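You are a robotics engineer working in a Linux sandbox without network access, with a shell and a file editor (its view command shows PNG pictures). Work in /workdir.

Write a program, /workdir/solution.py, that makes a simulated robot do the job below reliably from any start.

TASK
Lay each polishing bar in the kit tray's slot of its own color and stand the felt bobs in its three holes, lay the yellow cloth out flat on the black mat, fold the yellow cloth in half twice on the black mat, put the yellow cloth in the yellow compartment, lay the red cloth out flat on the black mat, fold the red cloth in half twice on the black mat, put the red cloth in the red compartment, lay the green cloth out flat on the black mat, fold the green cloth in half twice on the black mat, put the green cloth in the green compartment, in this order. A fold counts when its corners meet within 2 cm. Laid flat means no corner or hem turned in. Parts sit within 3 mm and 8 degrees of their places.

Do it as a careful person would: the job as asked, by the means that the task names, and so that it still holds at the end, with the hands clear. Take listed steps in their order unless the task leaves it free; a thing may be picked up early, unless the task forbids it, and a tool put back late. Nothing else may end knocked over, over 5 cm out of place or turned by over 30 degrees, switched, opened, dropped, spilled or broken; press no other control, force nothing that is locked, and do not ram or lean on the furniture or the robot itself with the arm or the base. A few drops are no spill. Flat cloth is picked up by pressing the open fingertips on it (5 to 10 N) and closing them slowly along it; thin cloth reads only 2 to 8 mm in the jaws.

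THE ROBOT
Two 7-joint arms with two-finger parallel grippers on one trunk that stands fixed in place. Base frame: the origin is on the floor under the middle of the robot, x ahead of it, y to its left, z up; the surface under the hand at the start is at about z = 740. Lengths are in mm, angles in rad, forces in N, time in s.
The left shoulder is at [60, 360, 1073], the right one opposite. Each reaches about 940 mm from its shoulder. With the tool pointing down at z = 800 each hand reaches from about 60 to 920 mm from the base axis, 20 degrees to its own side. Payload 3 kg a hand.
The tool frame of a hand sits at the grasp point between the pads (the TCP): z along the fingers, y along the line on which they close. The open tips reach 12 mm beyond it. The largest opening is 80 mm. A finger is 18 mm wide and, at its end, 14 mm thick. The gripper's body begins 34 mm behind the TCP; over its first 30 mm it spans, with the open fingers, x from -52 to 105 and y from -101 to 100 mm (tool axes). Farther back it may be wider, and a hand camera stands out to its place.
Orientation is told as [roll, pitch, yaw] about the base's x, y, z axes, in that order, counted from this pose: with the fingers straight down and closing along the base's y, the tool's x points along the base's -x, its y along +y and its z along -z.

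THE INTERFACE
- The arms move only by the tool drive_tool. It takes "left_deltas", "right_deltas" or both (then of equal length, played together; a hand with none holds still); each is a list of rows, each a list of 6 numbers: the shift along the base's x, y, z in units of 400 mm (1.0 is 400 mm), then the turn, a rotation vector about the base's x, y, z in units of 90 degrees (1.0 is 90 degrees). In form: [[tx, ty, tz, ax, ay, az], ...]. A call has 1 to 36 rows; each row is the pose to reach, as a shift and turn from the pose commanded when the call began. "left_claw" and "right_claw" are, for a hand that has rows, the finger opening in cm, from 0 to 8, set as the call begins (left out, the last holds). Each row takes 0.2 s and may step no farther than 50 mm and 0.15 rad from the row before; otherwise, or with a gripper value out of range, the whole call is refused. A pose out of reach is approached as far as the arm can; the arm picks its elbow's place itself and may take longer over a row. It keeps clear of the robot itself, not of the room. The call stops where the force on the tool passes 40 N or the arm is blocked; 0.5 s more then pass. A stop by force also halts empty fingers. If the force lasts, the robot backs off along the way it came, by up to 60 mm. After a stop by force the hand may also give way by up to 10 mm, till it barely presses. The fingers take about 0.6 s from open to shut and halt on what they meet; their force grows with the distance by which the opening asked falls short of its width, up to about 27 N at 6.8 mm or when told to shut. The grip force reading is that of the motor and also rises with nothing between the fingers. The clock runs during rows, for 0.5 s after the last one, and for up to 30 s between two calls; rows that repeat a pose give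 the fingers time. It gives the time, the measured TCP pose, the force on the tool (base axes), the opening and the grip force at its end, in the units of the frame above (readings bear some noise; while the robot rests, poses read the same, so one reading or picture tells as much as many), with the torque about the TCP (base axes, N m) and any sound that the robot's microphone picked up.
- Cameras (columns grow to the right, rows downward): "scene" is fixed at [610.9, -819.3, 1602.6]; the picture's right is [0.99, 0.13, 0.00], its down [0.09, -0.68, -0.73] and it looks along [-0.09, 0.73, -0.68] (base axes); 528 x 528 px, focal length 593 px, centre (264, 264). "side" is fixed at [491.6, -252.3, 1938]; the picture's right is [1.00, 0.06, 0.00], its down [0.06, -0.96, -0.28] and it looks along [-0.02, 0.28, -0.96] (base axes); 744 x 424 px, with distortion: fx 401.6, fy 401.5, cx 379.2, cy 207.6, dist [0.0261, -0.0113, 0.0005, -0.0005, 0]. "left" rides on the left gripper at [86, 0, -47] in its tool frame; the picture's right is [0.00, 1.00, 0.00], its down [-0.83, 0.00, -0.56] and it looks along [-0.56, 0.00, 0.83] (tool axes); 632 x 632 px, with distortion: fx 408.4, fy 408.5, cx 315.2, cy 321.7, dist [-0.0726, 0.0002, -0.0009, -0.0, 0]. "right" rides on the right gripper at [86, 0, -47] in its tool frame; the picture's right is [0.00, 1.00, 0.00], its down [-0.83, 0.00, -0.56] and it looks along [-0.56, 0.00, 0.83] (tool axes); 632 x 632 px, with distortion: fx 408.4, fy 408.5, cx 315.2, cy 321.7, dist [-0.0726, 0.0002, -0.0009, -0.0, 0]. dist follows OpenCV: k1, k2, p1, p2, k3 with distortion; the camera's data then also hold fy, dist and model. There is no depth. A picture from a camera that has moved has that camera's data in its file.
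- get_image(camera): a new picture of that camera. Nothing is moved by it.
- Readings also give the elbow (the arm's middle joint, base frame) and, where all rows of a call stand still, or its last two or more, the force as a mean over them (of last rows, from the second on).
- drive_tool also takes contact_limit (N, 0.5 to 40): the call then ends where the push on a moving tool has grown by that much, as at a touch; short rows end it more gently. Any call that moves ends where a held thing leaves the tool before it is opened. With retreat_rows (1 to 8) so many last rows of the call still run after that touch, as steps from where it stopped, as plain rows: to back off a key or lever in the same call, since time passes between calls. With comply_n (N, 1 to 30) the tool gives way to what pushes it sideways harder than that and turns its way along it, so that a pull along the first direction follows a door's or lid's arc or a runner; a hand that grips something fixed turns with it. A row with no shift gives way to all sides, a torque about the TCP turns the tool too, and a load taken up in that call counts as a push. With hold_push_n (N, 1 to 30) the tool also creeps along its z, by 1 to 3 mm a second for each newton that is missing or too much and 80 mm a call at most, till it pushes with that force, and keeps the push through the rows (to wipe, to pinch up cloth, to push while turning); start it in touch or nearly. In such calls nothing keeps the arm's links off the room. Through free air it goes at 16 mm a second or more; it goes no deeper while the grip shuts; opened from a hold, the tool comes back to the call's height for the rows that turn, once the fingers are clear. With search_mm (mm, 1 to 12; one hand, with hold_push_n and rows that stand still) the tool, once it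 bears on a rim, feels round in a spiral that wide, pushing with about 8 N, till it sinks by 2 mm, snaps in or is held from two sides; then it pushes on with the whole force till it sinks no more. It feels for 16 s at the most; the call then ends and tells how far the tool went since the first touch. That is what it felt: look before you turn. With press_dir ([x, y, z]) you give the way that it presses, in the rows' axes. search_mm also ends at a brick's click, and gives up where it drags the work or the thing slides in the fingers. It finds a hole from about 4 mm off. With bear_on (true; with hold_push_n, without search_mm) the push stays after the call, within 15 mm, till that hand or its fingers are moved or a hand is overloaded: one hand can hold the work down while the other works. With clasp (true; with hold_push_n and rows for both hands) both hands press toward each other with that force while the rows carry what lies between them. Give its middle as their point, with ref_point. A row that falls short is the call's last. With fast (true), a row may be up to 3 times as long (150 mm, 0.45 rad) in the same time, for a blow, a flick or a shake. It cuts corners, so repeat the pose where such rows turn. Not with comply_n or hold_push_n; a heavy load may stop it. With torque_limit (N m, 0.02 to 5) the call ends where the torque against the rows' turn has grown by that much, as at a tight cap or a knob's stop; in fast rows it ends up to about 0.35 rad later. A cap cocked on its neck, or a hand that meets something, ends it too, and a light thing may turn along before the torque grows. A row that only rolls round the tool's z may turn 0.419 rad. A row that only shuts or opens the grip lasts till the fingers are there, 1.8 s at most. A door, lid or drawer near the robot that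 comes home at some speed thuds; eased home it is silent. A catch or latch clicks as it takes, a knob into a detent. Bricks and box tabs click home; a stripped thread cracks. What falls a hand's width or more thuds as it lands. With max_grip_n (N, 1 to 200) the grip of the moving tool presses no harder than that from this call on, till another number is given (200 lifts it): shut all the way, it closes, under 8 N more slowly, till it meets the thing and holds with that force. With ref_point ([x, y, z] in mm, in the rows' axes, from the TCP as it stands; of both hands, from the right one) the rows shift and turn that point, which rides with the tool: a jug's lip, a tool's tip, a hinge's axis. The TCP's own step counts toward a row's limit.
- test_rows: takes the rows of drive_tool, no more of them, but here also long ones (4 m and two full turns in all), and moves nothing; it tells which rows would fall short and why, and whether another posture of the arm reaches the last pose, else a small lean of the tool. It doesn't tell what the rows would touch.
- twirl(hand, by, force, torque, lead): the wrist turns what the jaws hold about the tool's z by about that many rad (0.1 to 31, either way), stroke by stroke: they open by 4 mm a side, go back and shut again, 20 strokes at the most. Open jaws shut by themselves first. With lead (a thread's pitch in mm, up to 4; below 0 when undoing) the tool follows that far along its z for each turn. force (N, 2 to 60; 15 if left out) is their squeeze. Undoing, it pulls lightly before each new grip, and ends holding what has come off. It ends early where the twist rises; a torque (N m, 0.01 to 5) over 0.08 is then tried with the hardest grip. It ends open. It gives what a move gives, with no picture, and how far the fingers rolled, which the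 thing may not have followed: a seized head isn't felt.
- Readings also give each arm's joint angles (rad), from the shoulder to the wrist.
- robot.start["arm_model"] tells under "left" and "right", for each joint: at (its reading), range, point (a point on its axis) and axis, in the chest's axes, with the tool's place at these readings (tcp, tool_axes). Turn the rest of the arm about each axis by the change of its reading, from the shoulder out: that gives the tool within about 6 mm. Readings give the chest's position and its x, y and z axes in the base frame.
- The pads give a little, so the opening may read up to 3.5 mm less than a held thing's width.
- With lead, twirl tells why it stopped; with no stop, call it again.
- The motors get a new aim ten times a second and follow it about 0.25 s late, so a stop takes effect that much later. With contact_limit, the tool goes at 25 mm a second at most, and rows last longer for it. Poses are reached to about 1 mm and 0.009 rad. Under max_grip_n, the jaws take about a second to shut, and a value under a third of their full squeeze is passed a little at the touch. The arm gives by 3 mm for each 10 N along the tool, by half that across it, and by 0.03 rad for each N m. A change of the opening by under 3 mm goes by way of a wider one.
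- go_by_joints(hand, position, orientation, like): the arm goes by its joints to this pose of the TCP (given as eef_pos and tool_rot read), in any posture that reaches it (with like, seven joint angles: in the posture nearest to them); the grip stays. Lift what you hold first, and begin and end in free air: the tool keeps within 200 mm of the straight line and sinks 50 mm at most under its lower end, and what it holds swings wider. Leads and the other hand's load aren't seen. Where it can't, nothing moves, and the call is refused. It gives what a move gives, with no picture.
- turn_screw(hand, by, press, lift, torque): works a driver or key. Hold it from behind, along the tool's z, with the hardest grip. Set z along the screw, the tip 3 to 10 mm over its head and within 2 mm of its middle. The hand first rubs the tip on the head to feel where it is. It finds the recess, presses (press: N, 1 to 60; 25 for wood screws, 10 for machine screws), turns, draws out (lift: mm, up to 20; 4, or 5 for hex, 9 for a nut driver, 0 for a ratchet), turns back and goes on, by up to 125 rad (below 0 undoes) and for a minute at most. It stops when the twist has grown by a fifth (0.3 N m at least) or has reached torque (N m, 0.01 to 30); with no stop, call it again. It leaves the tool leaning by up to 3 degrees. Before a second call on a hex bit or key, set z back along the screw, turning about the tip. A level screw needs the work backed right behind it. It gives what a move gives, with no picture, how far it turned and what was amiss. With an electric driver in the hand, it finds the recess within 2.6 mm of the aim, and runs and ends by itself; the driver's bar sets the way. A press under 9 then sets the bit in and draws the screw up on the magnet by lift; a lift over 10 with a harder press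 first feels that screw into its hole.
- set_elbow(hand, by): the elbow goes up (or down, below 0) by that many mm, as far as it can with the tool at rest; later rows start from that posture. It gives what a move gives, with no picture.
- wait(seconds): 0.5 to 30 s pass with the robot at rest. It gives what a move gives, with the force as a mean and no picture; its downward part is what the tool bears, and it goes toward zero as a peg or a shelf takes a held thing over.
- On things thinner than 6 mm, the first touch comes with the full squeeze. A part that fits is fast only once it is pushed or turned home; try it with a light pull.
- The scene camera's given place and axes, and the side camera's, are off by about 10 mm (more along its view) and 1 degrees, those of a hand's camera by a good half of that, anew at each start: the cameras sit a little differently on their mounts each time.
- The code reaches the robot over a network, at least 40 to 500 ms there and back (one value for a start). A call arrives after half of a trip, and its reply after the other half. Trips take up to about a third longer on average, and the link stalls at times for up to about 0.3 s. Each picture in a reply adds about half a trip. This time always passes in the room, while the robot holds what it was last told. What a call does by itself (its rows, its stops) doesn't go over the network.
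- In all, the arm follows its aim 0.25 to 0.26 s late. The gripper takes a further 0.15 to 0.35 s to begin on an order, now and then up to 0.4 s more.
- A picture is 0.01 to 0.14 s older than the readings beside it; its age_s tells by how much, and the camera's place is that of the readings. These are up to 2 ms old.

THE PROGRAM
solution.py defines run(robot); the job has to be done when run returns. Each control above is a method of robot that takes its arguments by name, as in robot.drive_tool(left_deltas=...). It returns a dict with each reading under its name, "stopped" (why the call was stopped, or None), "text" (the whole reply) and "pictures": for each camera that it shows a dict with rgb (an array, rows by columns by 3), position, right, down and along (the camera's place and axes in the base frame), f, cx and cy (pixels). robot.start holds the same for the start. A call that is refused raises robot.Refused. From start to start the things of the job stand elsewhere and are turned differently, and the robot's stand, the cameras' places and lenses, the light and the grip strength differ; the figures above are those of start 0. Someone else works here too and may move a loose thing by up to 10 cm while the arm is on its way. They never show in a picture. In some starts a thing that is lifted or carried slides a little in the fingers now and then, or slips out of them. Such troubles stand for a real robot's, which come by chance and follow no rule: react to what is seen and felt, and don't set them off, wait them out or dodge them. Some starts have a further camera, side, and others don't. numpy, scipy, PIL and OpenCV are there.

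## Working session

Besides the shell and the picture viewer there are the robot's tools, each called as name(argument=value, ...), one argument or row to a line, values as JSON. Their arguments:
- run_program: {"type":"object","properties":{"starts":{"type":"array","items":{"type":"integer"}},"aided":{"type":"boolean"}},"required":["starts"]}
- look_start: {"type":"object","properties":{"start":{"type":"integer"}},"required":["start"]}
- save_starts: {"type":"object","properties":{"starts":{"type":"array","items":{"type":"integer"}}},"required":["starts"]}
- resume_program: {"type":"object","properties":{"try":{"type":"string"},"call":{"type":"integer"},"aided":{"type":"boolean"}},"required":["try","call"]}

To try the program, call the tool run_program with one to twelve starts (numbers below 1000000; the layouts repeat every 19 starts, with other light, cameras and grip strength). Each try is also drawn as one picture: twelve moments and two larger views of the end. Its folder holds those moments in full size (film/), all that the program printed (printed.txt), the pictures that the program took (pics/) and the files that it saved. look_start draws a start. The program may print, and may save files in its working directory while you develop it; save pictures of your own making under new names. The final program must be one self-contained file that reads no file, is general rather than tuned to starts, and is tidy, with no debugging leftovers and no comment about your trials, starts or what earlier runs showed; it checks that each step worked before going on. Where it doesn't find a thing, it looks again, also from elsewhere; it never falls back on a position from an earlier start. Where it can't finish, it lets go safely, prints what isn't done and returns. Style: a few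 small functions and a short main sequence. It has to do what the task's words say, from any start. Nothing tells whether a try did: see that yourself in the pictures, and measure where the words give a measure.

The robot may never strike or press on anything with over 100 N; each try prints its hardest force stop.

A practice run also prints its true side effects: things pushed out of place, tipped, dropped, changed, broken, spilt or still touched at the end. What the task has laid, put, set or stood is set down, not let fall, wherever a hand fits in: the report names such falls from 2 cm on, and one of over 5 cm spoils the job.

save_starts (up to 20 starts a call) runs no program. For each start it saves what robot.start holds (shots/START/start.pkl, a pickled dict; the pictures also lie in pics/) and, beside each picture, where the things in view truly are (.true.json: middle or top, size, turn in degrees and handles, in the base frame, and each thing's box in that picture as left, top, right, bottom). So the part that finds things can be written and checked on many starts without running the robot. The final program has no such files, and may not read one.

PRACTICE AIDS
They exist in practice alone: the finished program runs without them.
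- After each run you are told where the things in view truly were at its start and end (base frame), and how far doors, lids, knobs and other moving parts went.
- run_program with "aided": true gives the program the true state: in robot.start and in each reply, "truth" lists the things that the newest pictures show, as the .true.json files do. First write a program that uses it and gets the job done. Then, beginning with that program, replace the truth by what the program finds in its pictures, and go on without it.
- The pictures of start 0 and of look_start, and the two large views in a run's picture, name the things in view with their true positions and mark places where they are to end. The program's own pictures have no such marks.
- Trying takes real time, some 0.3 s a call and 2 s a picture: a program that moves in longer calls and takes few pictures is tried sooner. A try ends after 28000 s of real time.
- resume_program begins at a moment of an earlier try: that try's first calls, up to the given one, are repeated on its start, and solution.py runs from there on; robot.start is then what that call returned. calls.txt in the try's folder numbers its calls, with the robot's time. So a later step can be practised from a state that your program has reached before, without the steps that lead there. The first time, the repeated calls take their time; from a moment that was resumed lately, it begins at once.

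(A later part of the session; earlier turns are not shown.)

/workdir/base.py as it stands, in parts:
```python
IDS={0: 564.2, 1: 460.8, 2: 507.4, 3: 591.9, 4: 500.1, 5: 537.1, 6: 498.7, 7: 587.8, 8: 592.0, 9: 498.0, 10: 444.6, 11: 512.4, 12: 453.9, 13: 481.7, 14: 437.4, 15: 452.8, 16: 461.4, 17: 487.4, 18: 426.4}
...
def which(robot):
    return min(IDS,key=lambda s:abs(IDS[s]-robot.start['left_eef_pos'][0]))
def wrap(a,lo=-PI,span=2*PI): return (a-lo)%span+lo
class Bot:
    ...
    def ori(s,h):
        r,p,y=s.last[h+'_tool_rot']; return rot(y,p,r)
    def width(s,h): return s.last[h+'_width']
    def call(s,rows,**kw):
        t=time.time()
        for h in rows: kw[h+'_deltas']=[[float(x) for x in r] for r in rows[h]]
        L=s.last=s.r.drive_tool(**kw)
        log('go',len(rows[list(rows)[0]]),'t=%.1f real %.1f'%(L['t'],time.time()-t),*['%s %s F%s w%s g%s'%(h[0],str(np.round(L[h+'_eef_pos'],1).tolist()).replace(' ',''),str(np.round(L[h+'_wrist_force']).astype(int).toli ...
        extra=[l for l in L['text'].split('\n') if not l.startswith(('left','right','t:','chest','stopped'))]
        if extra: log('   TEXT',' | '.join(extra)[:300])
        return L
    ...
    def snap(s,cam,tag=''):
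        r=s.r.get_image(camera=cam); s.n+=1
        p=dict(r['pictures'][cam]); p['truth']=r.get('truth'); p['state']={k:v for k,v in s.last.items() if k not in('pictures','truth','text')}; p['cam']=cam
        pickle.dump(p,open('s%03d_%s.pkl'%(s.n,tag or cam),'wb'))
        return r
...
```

View /workdir/tmp/m.png

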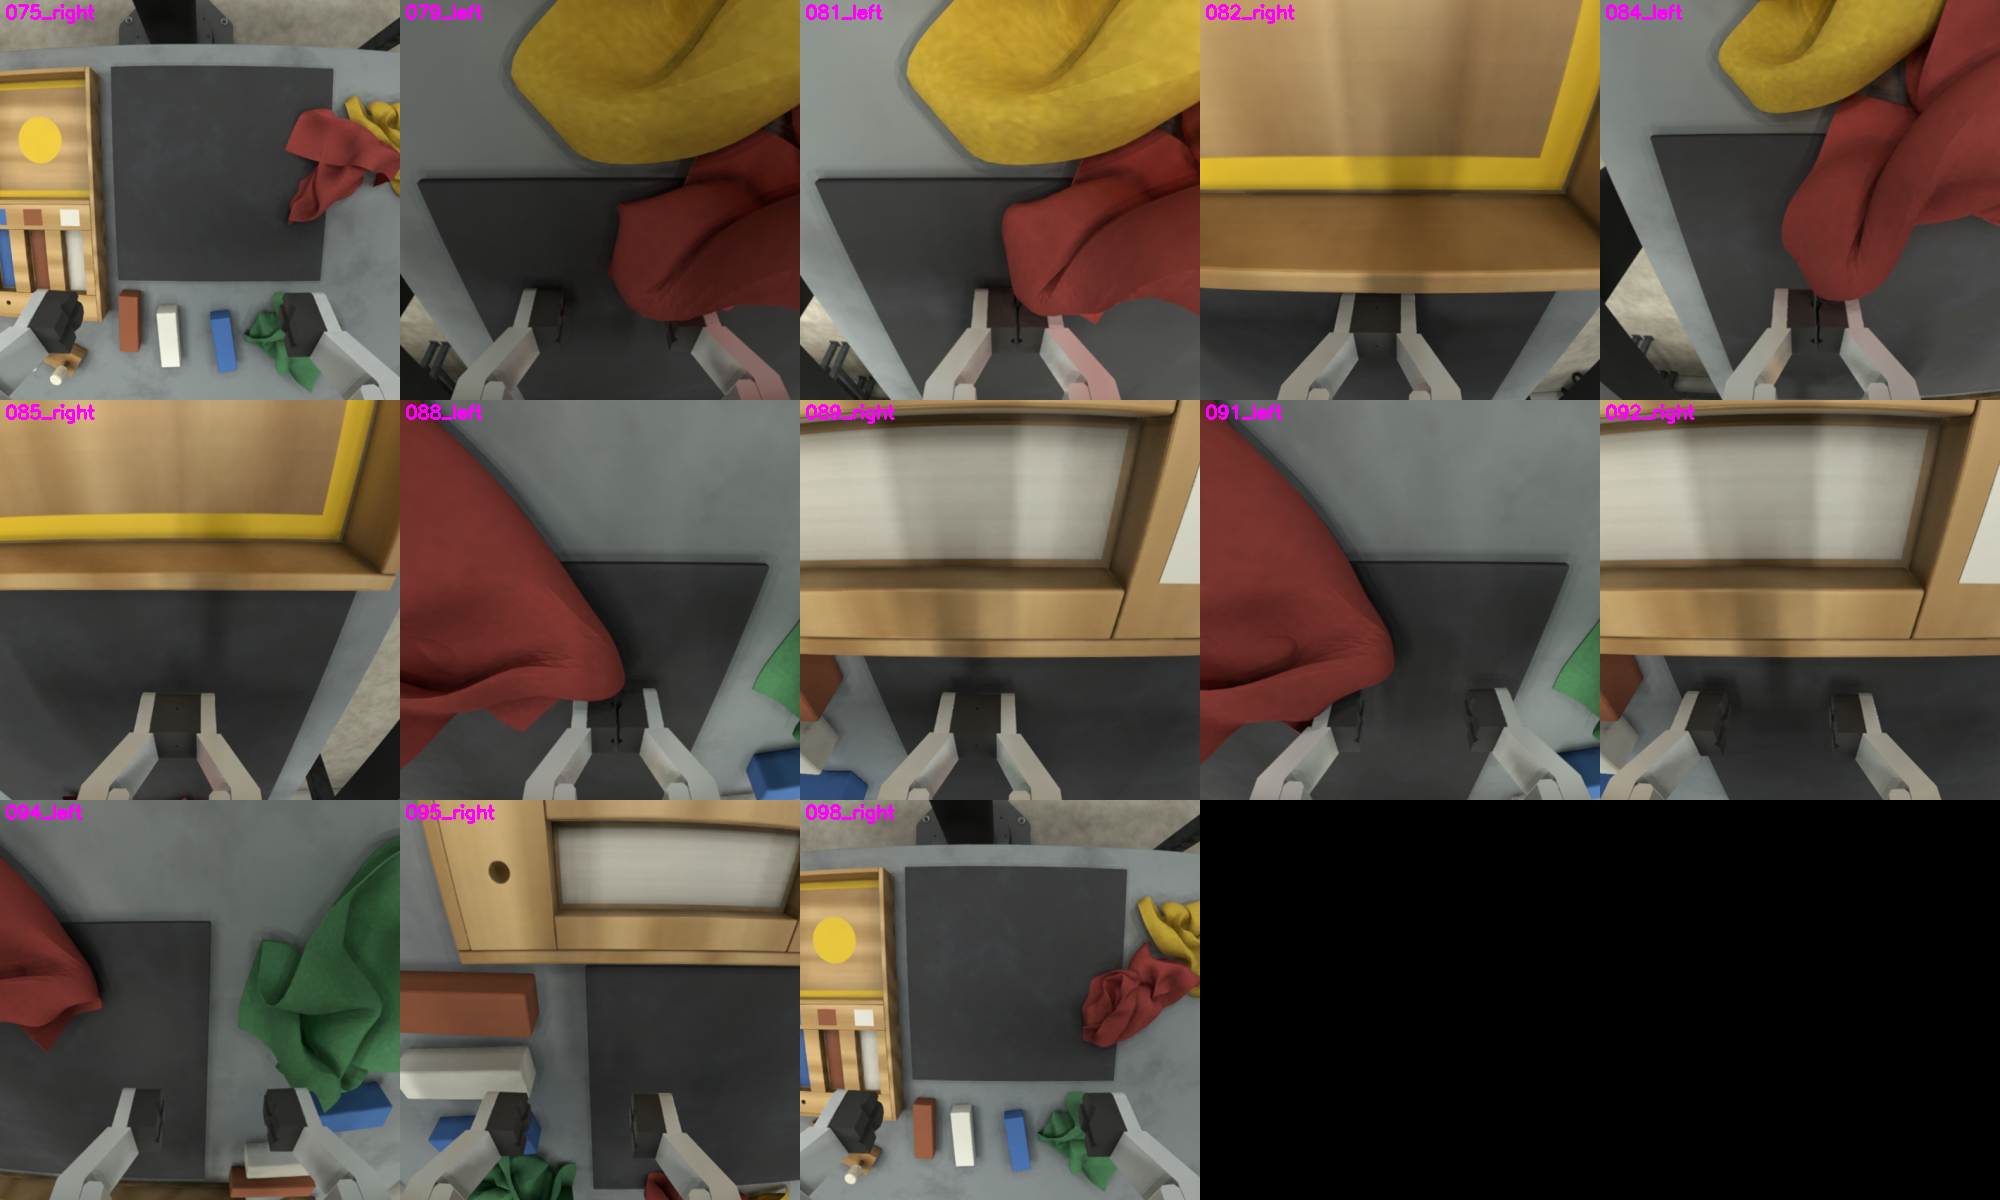

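```bash
cd /workdir && mkdir -p src && cat > src/a_core.py <<'EOF'
"""Pack a polishing kit: bars into slots, bobs into holes, three cloths spread, folded and put away."""
from itertools import combinations

import cv2
import numpy as np
from scipy.ndimage import gaussian_filter1d, map_coordinates
from scipy.optimize import least_squares
from scipy.spatial.transform import Rotation

PI = np.pi
HANDS = ("left", "right")
SIDE = {"left": 1, "right": -1}
OTHER = {"left": "right", "right": "left"}
UP = np.array([0.0, 0.0, 1.0])
TIP = 12.0  # the fingertips reach this far beyond the TCP


class Trouble(Exception):
    """A step did not work."""


# ---------------------------------------------------------------- geometry

def vec(*values):
    return np.array(values, float)


def at(point, z):
    return vec(point[0], point[1], z)


def norm(v):
    return float(np.linalg.norm(v))


def unit(v):
    return v / max(norm(v), 1e-9)


def heading(angle):
    return vec(np.cos(angle), np.sin(angle), 0)


def bearing(v):
    return float(np.arctan2(v[1], v[0]))


def wrap(angle, period=2 * PI, about=0.0):
    return (angle - about + period / 2) % period - period / 2 + about


def spin(rotvec):
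    return Rotation.from_rotvec(rotvec).as_matrix()


def tool(yaw=0.0, pitch=0.0, roll=0.0):
    """Tool axes as columns; with no angles the fingers point down and close along y."""
    return Rotation.from_euler("xyz", [roll, pitch, yaw]).as_matrix() @ np.diag([-1.0, 1.0, -1.0])


def outward(hand, turn=0.0, pitch=0.0):
    """Tool axes with the camera on the hand's own side; pitch -pi/2 points it at the other hand."""
    return tool(-SIDE[hand] * PI / 2 + turn, pitch)


# ---------------------------------------------------------------- pictures

class Picture:
    """A hand camera's picture with its corrected pose and neutral colours."""

    def __init__(self, data, mount, gains):
        self.raw = data["rgb"]
        self.rgb = self.raw.astype(np.float32) * gains.astype(np.float32)
        self.lens = np.array([[data["f"], 0, data["cx"]], [0, data.get("fy", data["f"]), data["cy"]], [0, 0, 1.0]])
        self.dist = np.array(data.get("dist", np.zeros(5)), float)
        axes = np.column_stack([data["right"], data["down"], data["along"]])
        self.given = np.array(data["position"], float), Rotation.from_matrix(axes).as_matrix()
        self.remount(mount)

    def remount(self, mount):
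        self.eye = self.given[0] + self.given[1] @ mount[:3]
        self.axes = self.given[1] @ spin(mount[3:])

    def project(self, points):
        local = (np.asarray(points, float) - self.eye) @ self.axes
        depth = np.maximum(local[..., 2], 1e-3)
        x, y = np.clip(local[..., 0] / depth, -1.5, 1.5), np.clip(local[..., 1] / depth, -1.5, 1.5)
        k1, k2, p1, p2, k3 = self.dist
        r2 = x * x + y * y
        radial = 1 + r2 * (k1 + r2 * (k2 + r2 * k3))
        u = x * radial + 2 * p1 * x * y + p2 * (r2 + 2 * x * x)
        v = y * radial + 2 * p2 * x * y + p1 * (r2 + 2 * y * y)
        return np.stack([u, v], -1) * np.diag(self.lens)[:2] + self.lens[:2, 2]

    def rays(self, pixels):
        flat = cv2.undistortPoints(np.asarray(pixels, float).reshape(-1, 1, 2), self.lens, self.dist)[:, 0]
        rays = np.column_stack([flat, np.ones(len(flat))]) @ self.axes.T
        return rays / np.linalg.norm(rays, axis=1, keepdims=True)

    def on_plane(self, pixels, z):
        rays = self.rays(pixels)
        return self.eye + rays * ((z - self.eye[2]) / rays[:, 2])[:, None]

    def sees(self, points, margin=2):
        pixels = self.project(points)
        return np.all((pixels > margin) & (pixels < vec(*self.rgb.shape[1::-1]) - 1 - margin), axis=-1)

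    def sample(self, points):
        """Colours at a grid of points; black where the picture does not reach."""
        pixels = self.project(points).astype(np.float32)
        return cv2.remap(self.rgb, pixels[..., 0], pixels[..., 1], cv2.INTER_LINEAR)


class Plan:
    """A picture redrawn as seen from above, for things at the height of middle; rows run along x."""

    def __init__(self, picture, middle, reach, cell=1.0):
        self.corner, self.cell = middle - vec(reach, reach, 0), cell
        steps = np.arange(0, 2 * reach, cell)
        self.points = self.corner + np.stack(np.meshgrid(steps, steps, [0.0], indexing="ij"), -1)[:, :, 0]
        self.rgb = picture.sample(self.points)
        self.seen = picture.sees(self.points)

    def place(self, pixels):
        """Base coordinates of (column, row) pixels."""
        pixels = np.asarray(pixels, float)
        return self.corner + self.cell * np.stack([pixels[..., 1], pixels[..., 0], 0 * pixels[..., 0]], -1)


def hsv(rgb):
    """Hue in degrees from -120 to 240, saturation and brightness."""
    hue, saturation, value = cv2.split(cv2.cvtColor(cv2.GaussianBlur(rgb, (0, 0), 0.8), cv2.COLOR_RGB2HSV))
    return np.where(hue > 240, hue - 360, hue), saturation, value


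def patches(mask, least=20):
    """The connected parts of a mask, largest first."""
    count, labels, stats, _ = cv2.connectedComponentsWithStats(mask.astype(np.uint8))
    order = sorted(range(1, count), key=lambda i: -stats[i, cv2.CC_STAT_AREA])
    return [labels == i for i in order if stats[i, cv2.CC_STAT_AREA] >= least]


def outline(mask):
    contours, _ = cv2.findContours(mask.astype(np.uint8), cv2.RETR_EXTERNAL, cv2.CHAIN_APPROX_NONE)
    return max(contours, key=len)[:, 0].astype(float)


def opened(mask, size):
    disc = cv2.getStructuringElement(cv2.MORPH_ELLIPSE, (size, size))
    return cv2.morphologyEx(mask.astype(np.uint8), cv2.MORPH_OPEN, disc) > 0


def box_round(points):
    """Middle, length, width and bearing of the smallest rectangle round points on a level."""
    (x, y), (a, b), degrees = cv2.minAreaRect(points[:, :2].astype(np.float32))
    return vec(x, y, points[0, 2]), max(a, b), min(a, b), wrap(np.radians(degrees + (a < b) * 90), PI)


def meeting(eyes, rays):
    """The point nearest to all the rays, and its greatest distance from one of them."""
    across = [np.eye(3) - np.outer(ray, ray) for ray in rays]
    point = np.linalg.lstsq(sum(across), sum(a @ eye for a, eye in zip(across, eyes)), rcond=None)[0]
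    return point, max(norm(a @ (point - eye)) for a, eye in zip(across, eyes))


# ---------------------------------------------------------------- the robot

class Rig:
    """The robot, driven by poses in the base frame, with calibrated hand cameras."""

    def __init__(self, robot):
        self.robot, self.state = robot, robot.start
        self.mount = {hand: np.zeros(6) for hand in HANDS}
        self.gains = {hand: np.ones(3) for hand in HANDS}
        self.camera = {}
        for hand in HANDS:
            data, axes = robot.start["pictures"][hand], self.axes(hand)
            self.camera[hand] = (data["position"] - self.tcp(hand)) @ axes, data["along"] @ axes

    def tcp(self, hand):
        return vec(*self.state[hand + "_eef_pos"])

    def axes(self, hand):
        return tool(*self.state[hand + "_tool_rot"][::-1])

    def width(self, hand):
        return self.state[hand + "_width"]

    def force(self, hand):
        return vec(*self.state.get(hand + "_mean force", self.state[hand + "_wrist_force"]))

    def look(self, hand):
        return Picture(self.robot.get_image(camera=hand)["pictures"][hand], self.mount[hand], self.gains[hand])

    def wait(self, seconds):
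        self.state = self.robot.wait(seconds=seconds)

    def viewpoint(self, hand, target, distance, axes):
        """The tool pose from which the hand's camera looks at target."""
        place, along = self.camera[hand]
        return target - axes @ (place + distance * along), axes

    def drive(self, rows, jaws=None, **options):
        """One call with rows of (shift in mm, turn in rad); tells why it was stopped, if it was."""
        for hand, steps in rows.items():
            options[hand + "_deltas"] = (np.array(steps, float) / np.repeat([400, PI / 2], 3)).tolist()
            if jaws is not None:
                options[hand + "_claw"] = jaws / 10
        self.state = self.robot.drive_tool(**options)
        return self.state["stopped"]

    def stay(self, hands, rows=1, **options):
        return self.drive({hand: np.zeros((rows, 6)) for hand in hands}, **options)

    def follow(self, ways, step=45.0, ease=False, rest=0, **options):
        """Take each hand through its (point, axes) stations in step with the other; axes may be None."""
        paths = self.interpolate(ways, step, ease, rest)
        bases = {hand: (self.tcp(hand), self.axes(hand)) for hand in ways}
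        for first in range(0, max(map(len, paths.values())), 36):
            parts = {hand: path[first:first + 36] for hand, path in paths.items()}
            rows = {hand: [[*(point - bases[hand][0]), *Rotation.from_matrix(axes @ bases[hand][1].T).as_rotvec()]
                           for point, axes in part] for hand, part in parts.items()}
            if self.drive(rows, **options):
                break
            bases = {hand: part[-1] for hand, part in parts.items()}
        return self.state["stopped"]

    def interpolate(self, ways, step, ease, rest):
        count, legs = max(map(len, ways.values())), {}
        for hand, way in ways.items():
            point, axes, legs[hand] = self.tcp(hand), self.axes(hand), []
            for goal, goal_axes in list(way) + [way[-1]] * (count - len(way)):
                goal_axes = axes if goal_axes is None else goal_axes
                legs[hand].append((point, axes, goal - point, Rotation.from_matrix(goal_axes @ axes.T).as_rotvec()))
                point, axes = goal, goal_axes
        cost = np.max([[max(norm(leg[2]) / step, norm(leg[3]) / 0.14, 1e-6) for leg in legs[hand]] for hand in ways], 0)
        ticks = np.arange(int(np.ceil(cost.sum())) + 4 * ease)
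        speed = np.minimum(np.minimum(ticks + 1, len(ticks) - ticks), 5 if ease else 1)
        progress = np.interp(np.cumsum(speed) / speed.sum() * cost.sum(), np.r_[0, np.cumsum(cost)], range(count + 1))
        paths = {hand: [] for hand in ways}
        for part in np.r_[progress, [count] * rest]:
            index = min(int(part), count - 1)
            for hand in ways:
                point, axes, shift, turn = legs[hand][index]
                paths[hand].append((point + (part - index) * shift, spin((part - index) * turn) @ axes))
        return paths

    def move(self, ways, **options):
        """Like follow, for free air: being stopped is trouble."""
        if self.follow(ways, **options):
            raise Trouble(self.state["stopped"])

    def go(self, hand, point, axes=None, **options):
        self.move({hand: [(point, axes)]}, **options)
EOF
cat > src/b_mat.py <<'EOF'


# ---------------------------------------------------------------- the mat and the cameras

MAT, MAT_THICK = 300.0, 3.0
CALIBRATION_VIEWS = ((0.0, 0.3, 400), (1.3, -0.05, 400), (2.3, 0.25, 370), (3.2, 0.6, 340))  # yaw, pitch, distance


def rest_pose(hand):
    return vec(430, 420 if hand == "left" else -260, 1060), outward(hand)


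def rough_mat(picture, z):
    """Middle and bearing of the dark square of the mat's size, or None."""
    plan = Plan(picture, at(picture.eye + picture.axes[:, 2] * (picture.eye[2] - z), z), 450, 2.0)
    grey = cv2.GaussianBlur(plan.rgb.max(axis=2), (0, 0), 1)
    for level in np.percentile(grey[plan.seen], [20, 30, 40, 15, 50, 10]):
        for part in patches(opened(plan.seen & (grey < 1.25 * level), 11), 0.75 * (MAT / 2) ** 2):
            middle, length, width, yaw = box_round(plan.place(outline(part)))
            if max(abs(length - MAT), abs(width - MAT)) < 20:
                return middle, wrap(yaw, PI / 2)
    return None


def mat_edge_pixels(picture, middle, yaw, reach):
    """For each side of the mat, the pixels where dark turns to light within reach of it."""
    across, sides = np.arange(-reach, reach, 0.25), []
    for side in range(4):
        out, along = heading(yaw + side * PI / 2), heading(yaw + (side + 1) * PI / 2)
        feet = middle + out * MAT / 2 + np.outer(np.linspace(-0.46, 0.46, 31) * MAT, along)
        points = feet[:, None] + across[None, :, None] * out
        grey = np.mean([picture.sample(points + along * shift).mean(axis=2) for shift in (-2, 0, 2)], axis=0)
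        slope = gaussian_filter1d(grey, 3, axis=1, order=1) ** 3
        best = slope.argmax(axis=1)
        near = np.abs(np.arange(len(across)) - best[:, None]) <= 6
        weight = np.maximum(slope, 1e-9) * near
        edge = feet + np.outer(weight @ across / weight.sum(axis=1), out)
        good = picture.sees(points).all(axis=1) & (grey[:, -4:].mean(axis=1) > 1.3 * grey[:, :4].mean(axis=1))
        sides.append(picture.project(edge[good]))
    return sides


def mat_misfit(picture, sides, middle, yaw):
    """How far outside the mat's sides those pixels fall; of a side that faces the camera the foot shows."""
    misfit = []
    for side, pixels in enumerate(sides):
        out = heading(yaw + side * PI / 2)
        z = middle[2] - MAT_THICK * ((picture.eye - middle) @ out > MAT / 2)
        if len(pixels):
            misfit.extend((picture.on_plane(pixels, z) - middle) @ out - MAT / 2)
    return misfit


def fit_mounts(pictures, middle, yaw):
    """Each camera's offset on its mount and the mat's pose that agree with all pictures."""
    spread = np.tile([5, 5, 5, 0.01, 0.01, 0.01], 2)

    def apply(x):
        for index, hand in enumerate(HANDS):
            for picture in pictures[hand]:
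                picture.remount(x[6 * index:6 * index + 6] * spread[:6])

    def misfit(x):
        apply(x)
        parts = [mat_misfit(picture, sides, x[12:15], x[15] / 100) for picture, sides in edges]
        return np.concatenate(parts + [0.1 * x[:12]])

    x = np.r_[np.zeros(12), middle, yaw * 100]
    for reach, scale in ((22, 3.0), (8, 0.6), (4, 0.3)):
        edges = [(p, mat_edge_pixels(p, x[12:15], x[15] / 100, reach)) for hand in HANDS for p in pictures[hand]]
        x = least_squares(misfit, x, loss="cauchy", f_scale=scale).x
    errors = np.abs(misfit(x))
    if len(errors) < 400 or np.median(errors) > 0.6:
        raise Trouble("the cameras do not agree on the mat")
    return dict(zip(HANDS, (x[:12] * spread).reshape(2, 6))), x[12:15], x[15] / 100


def find_mat(rig):
    for y in (180, 330, 30):
        rig.go("left", *rig.viewpoint("left", vec(480, y, 743), 480, tool(0, 0.45)), jaws=80, rest=1)
        found = rough_mat(rig.look("left"), 743)
        if found:
            return found
    raise Trouble("the mat is not in sight")


def calibrate(rig):
    """Find the mat, and from several views of it where the cameras sit and how they tint."""
    rig.move({hand: [(at(rig.tcp(hand), 1060), None), rest_pose(hand)] for hand in HANDS}, jaws=80)
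    middle, yaw = find_mat(rig)
    pictures = {hand: [] for hand in HANDS}
    for hand in HANDS:
        for turn, pitch, distance in CALIBRATION_VIEWS:
            rig.go(hand, *rig.viewpoint(hand, middle, distance, tool(-SIDE[hand] * turn, pitch)), rest=2)
            pictures[hand].append(rig.look(hand))
        rig.go(hand, *rest_pose(hand))
        tint = np.median([np.median(Plan(p, middle, 100, 4.0).rgb, axis=(0, 1)) for p in pictures[hand]], axis=0)
        rig.gains[hand] = tint.mean() / tint
    rig.mount, middle, yaw = fit_mounts(pictures, middle, yaw)
    return middle, yaw
EOF
cat > dev.py <<'EOF'


# ---------------------------------------------------------------- DEV
import time, pickle, traceback
def log(*a):
    with open('log.txt','a') as f: print(*[str(np.round(x,1).tolist()).replace(' ','') if isinstance(x,np.ndarray) else ('%.2f'%x if isinstance(x,float) else x) for x in a],file=f)
class Spy:
    def __init__(s,robot):
        s._r=robot; s.start=robot.start; s.Refused=robot.Refused; s.last=robot.start; s.n=0; s.t0=time.time()
    def _who(s):
        return '/'.join(f.name for f in traceback.extract_stack()[:-2] if f.name not in('drive','follow','move','go','stay','look','wait','run','<module>','_run','<lambda>','<dictcomp>','<listcomp>') and f.filename==traceback.extract_stack()[-1].filename)[-48:]
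    def drive_tool(s,**kw):
        L=s.last=s._r.drive_tool(**kw); hs=[h for h in HANDS if h+'_deltas' in kw]
        log('t%.0f'%L['t'],s._who(),'n%d'%len(kw[hs[0]+'_deltas']),*['%s%s F%s w%s g%.0f'%(h[0],str(np.round(L[h+'_eef_pos'],1).tolist()).replace(' ',''),str(np.round(L[h+'_wrist_force']).astype(int).tolist()).replace(' ',''),L[h+'_width'],L[h+'_grip_force']) for h in hs],(L['stopped'] or '')[:100],*[l[:200] for l in L['text'].split('\n') if not l.startswith(('left_','right_','left j','right j','t:','chest','stopped','stops so'))])
        return L
    def wait(s,**kw):
        s.last=s._r.wait(**kw); return s.last
    def test_rows(s,**kw):
        r=s._r.test_rows(**kw); log('test',r['text'][:200]); return r
    def get_image(s,camera):
        r=s._r.get_image(camera=camera); s.n+=1
        p=dict(r['pictures'][camera]); p['truth']=r.get('truth'); p['state']={k:v for k,v in s.last.items() if k not in('pictures','truth','text')}; p['cam']=camera; p['who']=s._who()
        p['rgb']=cv2.imencode('.png',p['rgb'])[1]
        if RIG and camera in HANDS: p['mount']=RIG[0].mount[camera]; p['gains']=RIG[0].gains[camera]
        pickle.dump(p,open('s%03d.pkl'%s.n,'wb')); log('  pic',s.n,camera,p['who'])
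        return r
    def __getattr__(s,k): return getattr(s._r,k)
RIG=[]
_init=Rig.__init__
def _init2(self,robot):
    _init(self,robot); RIG[:]=[self]
Rig.__init__=_init2
def seed(robot):
    return int(abs(robot.start['left_eef_pos'][0])*10)
def which(robot):
    return min(IDS,key=lambda s:abs(IDS[s]-robot.start['left_eef_pos'][0]))
EOF
head -1 base.py >> dev.py
cat > off.py <<'EOF'
"""offline helpers"""
import glob, pickle, os
exec(''.join(open(f).read() for f in sorted(glob.glob('/workdir/src/[a-y]_*.py'))),globals())
def log(*a): print(*[np.round(x,1) if isinstance(x,np.ndarray) else x for x in a])
def load(path,mount=None,gains=None):
    d=pickle.load(open(path,'rb'))
    if d['rgb'].ndim<3: d['rgb']=cv2.imdecode(d['rgb'],1)
    p=Picture(d,d.get('mount',np.zeros(6)) if mount is None else mount,d.get('gains',np.ones(3)) if gains is None else gains); p.d=d; p.path=path
    return p
def pics(run,who=None):
    out=[]
    for f in sorted(glob.glob(f'/workdir/runs/{run}/s[0-9]*.pkl')):
        d=pickle.load(open(f,'rb'))
        if who is None or who in d.get('who',''): out.append(load(f))
    return out
def bgr(rgb): return np.clip(rgb,0,255).astype(np.uint8)[:,:,::-1].copy()
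def sheet(ims,cols=4,size=400,out='/workdir/tmp/m.png',labels=None):
    o=[]
    for i,im in enumerate(ims):
        h,w=im.shape[:2]; s=size/max(h,w); im=cv2.resize(im,(int(w*s),int(h*s)),interpolation=cv2.INTER_AREA if s<1 else cv2.INTER_CUBIC)
        c=np.zeros((size,size,3),np.uint8); c[:im.shape[0],:im.shape[1]]=im
        if labels: cv2.putText(c,str(labels[i]),(3,14),0,.5,(255,0,255),1)
        o.append(c)
    while len(o)%cols: o.append(o[0]*0)
    cv2.imwrite(out,np.vstack([np.hstack(o[i:i+cols]) for i in range(0,len(o),cols)]))
EOF
python3 - <<'EOF'
from off import *
import json
for s in range(19):
    d=pickle.load(open(f'shots/{s}/start.pkl','rb'))
    class R: start=d
    rig=Rig(R)
    if s<8: print(s,[ (np.round(rig.camera[h][0]).tolist(),np.round(rig.camera[h][1],2).tolist()) for h in HANDS])
for s in range(6):
  for p in [load(f) for f in sorted(glob.glob(f'runs/007_start{s}/s0*flat.pkl'))+sorted(glob.glob(f'runs/007_start{s}/s001*.pkl'))]:
    def col(q,r=4): return np.median(Plan(p,vec(*q),r).rgb,axis=(0,1))
    m=col((340,260,743)) ; 
    if m.max()<1: continue
    g=m.mean()/m
    o={}
    for n,q in dict(mat=(340,260,743),table=(650,300,740),ydisc=(427,-122,746),wood=(380,-80,746),ycl=(440,370,765),rcl=(600,420,750),gcl=(700,240,770)).items():
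        c=col(q)
        if c.max()>1:
            h,sa,v=cv2.cvtColor((c*g).astype(np.float32)[None,None],cv2.COLOR_RGB2HSV)[0,0]; o[n]=(int(h),round(float(sa),2),int(v))
    print(s,p.d['cam'],np.round(g,2),o, rough_mat(p,743))
EOF
```

```text
0 [([84.0, 0.0, -47.0], [-0.56, -0.0, 0.83]), ([86.0, -0.0, -47.0], [-0.56, -0.0, 0.83])]
1 [([85.0, 0.0, -47.0], [-0.56, -0.0, 0.83]), ([86.0, -0.0, -47.0], [-0.56, -0.0, 0.83])]
2 [([86.0, 1.0, -47.0], [-0.56, 0.0, 0.83]), ([85.0, 0.0, -47.0], [-0.56, 0.0, 0.83])]
3 [([87.0, -0.0, -47.0], [-0.56, -0.0, 0.83]), ([86.0, 0.0, -47.0], [-0.56, -0.0, 0.83])]
4 [([85.0, 0.0, -47.0], [-0.56, 0.0, 0.83]), ([86.0, -0.0, -47.0], [-0.56, 0.0, 0.83])]
5 [([86.0, 0.0, -47.0], [-0.56, -0.0, 0.83]), ([86.0, 0.0, -47.0], [-0.56, -0.0, 0.83])]
6 [([85.0, -1.0, -47.0], [-0.56, 0.0, 0.83]), ([86.0, 0.0, -47.0], [-0.56, 0.0, 0.83])]
7 [([85.0, 0.0, -47.0], [-0.56, -0.0, 0.83]), ([86.0, -0.0, -47.0], [-0.56, -0.0, 0.83])]
0 right [1.02 1.   0.98] {'mat': (0, 0.0, 48), 'table': (191, 0.04, 91), 'ydisc': (45, 0.74, 205), 'wood': (32, 0.44, 129), 'gcl': (132, 0.41, 81)} (array([476.87158203, 119.27726746, 743.        ]), np.float64(0.0))
1 right [1.01 0.99 1.  ] {'mat': (0, 0.0, 54), 'table': (175, 0.05, 106), 'ydisc': (46, 0.73, 220), 'wood': (31, 0.47, 144), 'gcl': (53, 0.03, 46)} None
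2 right [0.9  1.01 1.1 ] {'mat': (301, 0.0, 56), 'table': (209, 0.06, 101), 'ydisc': (46, 0.73, 217), 'wood': (34, 0.4, 175), 'gcl': (204, 0.07, 101)} None
3 right [1.31 0.98 0.82] {'mat': (0, 0.0, 59), 'table': (26, 0.02, 51), 'ydisc': (42, 0.74, 246), 'wood': (30, 0.47, 171), 'ycl': (6, 0.01, 134), 'gcl': (136, 0.51, 54)} None
4 right [0.96 1.   1.05] {'mat': (0, 0.0, 64), 'table': (196, 0.04, 126), 'ydisc': (46, 0.73, 239), 'wood': (31, 0.46, 157), 'gcl': (32, 0.14, 36)} None
5 right [1.04 1.   0.96] {'mat': (0, 0.0, 47), 'table': (195, 0.02, 82), 'ydisc': (46, 0.73, 200), 'wood': (31, 0.47, 130), 'gcl': (141, 0.01, 88)} None
```

```bash
cd /workdir; ls; ls runs; cat src/a_core.py
```

```text
base.py
dev.py
mont.py
off.py
pics
runs
shots
solution.py
src
start0
tmp
002_start1
003_start0
004_start0
005_start0
005_start1
005_start2
005_start3
006_start0
006_start1
006_start2
006_start3
006_start4
006_start5
006_start6
006_start7
006_start8
007_start0
007_start1
007_start2
007_start3
007_start4
007_start5
008_start1
"""Pack a polishing kit: bars into slots, bobs into holes, three cloths spread, folded and put away."""
from itertools import combinations

import cv2
import numpy as np
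from scipy.ndimage import gaussian_filter1d, map_coordinates
from scipy.optimize import least_squares
from scipy.spatial.transform import Rotation

PI = np.pi
HANDS = ("left", "right")
SIDE = {"left": 1, "right": -1}
OTHER = {"left": "right", "right": "left"}
UP = np.array([0.0, 0.0, 1.0])
TIP = 12.0  # the fingertips reach this far beyond the TCP


class Trouble(Exception):
    """A step did not work."""


# ---------------------------------------------------------------- geometry

def vec(*values):
    return np.array(values, float)


def at(point, z):
    return vec(point[0], point[1], z)


def norm(v):
    return float(np.linalg.norm(v))


def unit(v):
    return v / max(norm(v), 1e-9)


def heading(angle):
    return vec(np.cos(angle), np.sin(angle), 0)


def bearing(v):
    return float(np.arctan2(v[1], v[0]))


def wrap(angle, period=2 * PI, about=0.0):
    return (angle - about + period / 2) % period - period / 2 + about


def spin(rotvec):
    return Rotation.from_rotvec(rotvec).as_matrix()


def tool(yaw=0.0, pitch=0.0, roll=0.0):
    """Tool axes as columns; with no angles the fingers point down and close along y."""
    return Rotation.from_euler("xyz", [roll, pitch, yaw]).as_matrix() @ np.diag([-1.0, 1.0, -1.0])


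def outward(hand, turn=0.0, pitch=0.0):
    """Tool axes with the camera on the hand's own side; pitch -pi/2 points it at the other hand."""
    return tool(-SIDE[hand] * PI / 2 + turn, pitch)


# ---------------------------------------------------------------- pictures

class Picture:
    """A hand camera's picture with its corrected pose and neutral colours."""

    def __init__(self, data, mount, gains):
        self.raw = data["rgb"]
        self.rgb = self.raw.astype(np.float32) * gains.astype(np.float32)
        self.lens = np.array([[data["f"], 0, data["cx"]], [0, data.get("fy", data["f"]), data["cy"]], [0, 0, 1.0]])
        self.dist = np.array(data.get("dist", np.zeros(5)), float)
        axes = np.column_stack([data["right"], data["down"], data["along"]])
        self.given = np.array(data["position"], float), Rotation.from_matrix(axes).as_matrix()
        self.remount(mount)

    def remount(self, mount):
        self.eye = self.given[0] + self.given[1] @ mount[:3]
        self.axes = self.given[1] @ spin(mount[3:])

    def project(self, points):
        local = (np.asarray(points, float) - self.eye) @ self.axes
        depth = np.maximum(local[..., 2], 1e-3)
        x, y = np.clip(local[..., 0] / depth, -1.5, 1.5), np.clip(local[..., 1] / depth, -1.5, 1.5)
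        k1, k2, p1, p2, k3 = self.dist
        r2 = x * x + y * y
        radial = 1 + r2 * (k1 + r2 * (k2 + r2 * k3))
        u = x * radial + 2 * p1 * x * y + p2 * (r2 + 2 * x * x)
        v = y * radial + 2 * p2 * x * y + p1 * (r2 + 2 * y * y)
        return np.stack([u, v], -1) * np.diag(self.lens)[:2] + self.lens[:2, 2]

    def rays(self, pixels):
        flat = cv2.undistortPoints(np.asarray(pixels, float).reshape(-1, 1, 2), self.lens, self.dist)[:, 0]
        rays = np.column_stack([flat, np.ones(len(flat))]) @ self.axes.T
        return rays / np.linalg.norm(rays, axis=1, keepdims=True)

    def on_plane(self, pixels, z):
        rays = self.rays(pixels)
        return self.eye + rays * ((z - self.eye[2]) / rays[:, 2])[:, None]

    def sees(self, points, margin=2):
        pixels = self.project(points)
        return np.all((pixels > margin) & (pixels < vec(*self.rgb.shape[1::-1]) - 1 - margin), axis=-1)

    def sample(self, points):
        """Colours at a grid of points; black where the picture does not reach."""
        pixels = self.project(points).astype(np.float32)
        return cv2.remap(self.rgb, pixels[..., 0], pixels[..., 1], cv2.INTER_LINEAR)


class Plan:
    """A picture redrawn as seen from above, for things at the height of middle; rows run along x."""

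    def __init__(self, picture, middle, reach, cell=1.0):
        self.corner, self.cell = middle - vec(reach, reach, 0), cell
        steps = np.arange(0, 2 * reach, cell)
        self.points = self.corner + np.stack(np.meshgrid(steps, steps, [0.0], indexing="ij"), -1)[:, :, 0]
        self.rgb = picture.sample(self.points)
        self.seen = picture.sees(self.points)

    def place(self, pixels):
        """Base coordinates of (column, row) pixels."""
        pixels = np.asarray(pixels, float)
        return self.corner + self.cell * np.stack([pixels[..., 1], pixels[..., 0], 0 * pixels[..., 0]], -1)


def hsv(rgb):
    """Hue in degrees from -120 to 240, saturation and brightness."""
    hue, saturation, value = cv2.split(cv2.cvtColor(cv2.GaussianBlur(rgb, (0, 0), 0.8), cv2.COLOR_RGB2HSV))
    return np.where(hue > 240, hue - 360, hue), saturation, value


def patches(mask, least=20):
    """The connected parts of a mask, largest first."""
    count, labels, stats, _ = cv2.connectedComponentsWithStats(mask.astype(np.uint8))
    order = sorted(range(1, count), key=lambda i: -stats[i, cv2.CC_STAT_AREA])
    return [labels == i for i in order if stats[i, cv2.CC_STAT_AREA] >= least]


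def outline(mask):
    contours, _ = cv2.findContours(mask.astype(np.uint8), cv2.RETR_EXTERNAL, cv2.CHAIN_APPROX_NONE)
    return max(contours, key=len)[:, 0].astype(float)


def opened(mask, size):
    disc = cv2.getStructuringElement(cv2.MORPH_ELLIPSE, (size, size))
    return cv2.morphologyEx(mask.astype(np.uint8), cv2.MORPH_OPEN, disc) > 0


def box_round(points):
    """Middle, length, width and bearing of the smallest rectangle round points on a level."""
    (x, y), (a, b), degrees = cv2.minAreaRect(points[:, :2].astype(np.float32))
    return vec(x, y, points[0, 2]), max(a, b), min(a, b), wrap(np.radians(degrees + (a < b) * 90), PI)


def meeting(eyes, rays):
    """The point nearest to all the rays, and its greatest distance from one of them."""
    across = [np.eye(3) - np.outer(ray, ray) for ray in rays]
    point = np.linalg.lstsq(sum(across), sum(a @ eye for a, eye in zip(across, eyes)), rcond=None)[0]
    return point, max(norm(a @ (point - eye)) for a, eye in zip(across, eyes))


# ---------------------------------------------------------------- the robot

class Rig:
    """The robot, driven by poses in the base frame, with calibrated hand cameras."""

    def __init__(self, robot):
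        self.robot, self.state = robot, robot.start
        self.mount = {hand: np.zeros(6) for hand in HANDS}
        self.gains = {hand: np.ones(3) for hand in HANDS}
        self.camera = {}
        for hand in HANDS:
            data, axes = robot.start["pictures"][hand], self.axes(hand)
            self.camera[hand] = (data["position"] - self.tcp(hand)) @ axes, data["along"] @ axes

    def tcp(self, hand):
        return vec(*self.state[hand + "_eef_pos"])

    def axes(self, hand):
        return tool(*self.state[hand + "_tool_rot"][::-1])

    def width(self, hand):
        return self.state[hand + "_width"]

    def force(self, hand):
        return vec(*self.state.get(hand + "_mean force", self.state[hand + "_wrist_force"]))

    def look(self, hand):
        return Picture(self.robot.get_image(camera=hand)["pictures"][hand], self.mount[hand], self.gains[hand])

    def wait(self, seconds):
        self.state = self.robot.wait(seconds=seconds)

    def viewpoint(self, hand, target, distance, axes):
        """The tool pose from which the hand's camera looks at target."""
        place, along = self.camera[hand]
        return target - axes @ (place + distance * along), axes

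    def drive(self, rows, jaws=None, **options):
        """One call with rows of (shift in mm, turn in rad); tells why it was stopped, if it was."""
        for hand, steps in rows.items():
            options[hand + "_deltas"] = (np.array(steps, float) / np.repeat([400, PI / 2], 3)).tolist()
            if jaws is not None:
                options[hand + "_claw"] = jaws / 10
        self.state = self.robot.drive_tool(**options)
        return self.state["stopped"]

    def stay(self, hands, rows=1, **options):
        return self.drive({hand: np.zeros((rows, 6)) for hand in hands}, **options)

    def follow(self, ways, step=45.0, ease=False, rest=0, **options):
        """Take each hand through its (point, axes) stations in step with the other; axes may be None."""
        paths = self.interpolate(ways, step, ease, rest)
        bases = {hand: (self.tcp(hand), self.axes(hand)) for hand in ways}
        for first in range(0, max(map(len, paths.values())), 36):
            parts = {hand: path[first:first + 36] for hand, path in paths.items()}
            rows = {hand: [[*(point - bases[hand][0]), *Rotation.from_matrix(axes @ bases[hand][1].T).as_rotvec()]
                           for point, axes in part] for hand, part in parts.items()}
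            if self.drive(rows, **options):
                break
            bases = {hand: part[-1] for hand, part in parts.items()}
        return self.state["stopped"]

    def interpolate(self, ways, step, ease, rest):
        count, legs = max(map(len, ways.values())), {}
        for hand, way in ways.items():
            point, axes, legs[hand] = self.tcp(hand), self.axes(hand), []
            for goal, goal_axes in list(way) + [way[-1]] * (count - len(way)):
                goal_axes = axes if goal_axes is None else goal_axes
                legs[hand].append((point, axes, goal - point, Rotation.from_matrix(goal_axes @ axes.T).as_rotvec()))
                point, axes = goal, goal_axes
        cost = np.max([[max(norm(leg[2]) / step, norm(leg[3]) / 0.14, 1e-6) for leg in legs[hand]] for hand in ways], 0)
        ticks = np.arange(int(np.ceil(cost.sum())) + 4 * ease)
        speed = np.minimum(np.minimum(ticks + 1, len(ticks) - ticks), 5 if ease else 1)
        progress = np.interp(np.cumsum(speed) / speed.sum() * cost.sum(), np.r_[0, np.cumsum(cost)], range(count + 1))
        paths = {hand: [] for hand in ways}
        for part in np.r_[progress, [count] * rest]:
            index = min(int(part), count - 1)
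            for hand in ways:
                point, axes, shift, turn = legs[hand][index]
                paths[hand].append((point + (part - index) * shift, spin((part - index) * turn) @ axes))
        return paths

    def move(self, ways, **options):
        """Like follow, for free air: being stopped is trouble."""
        if self.follow(ways, **options):
            raise Trouble(self.state["stopped"])

    def go(self, hand, point, axes=None, **options):
        self.move({hand: [(point, axes)]}, **options)
```

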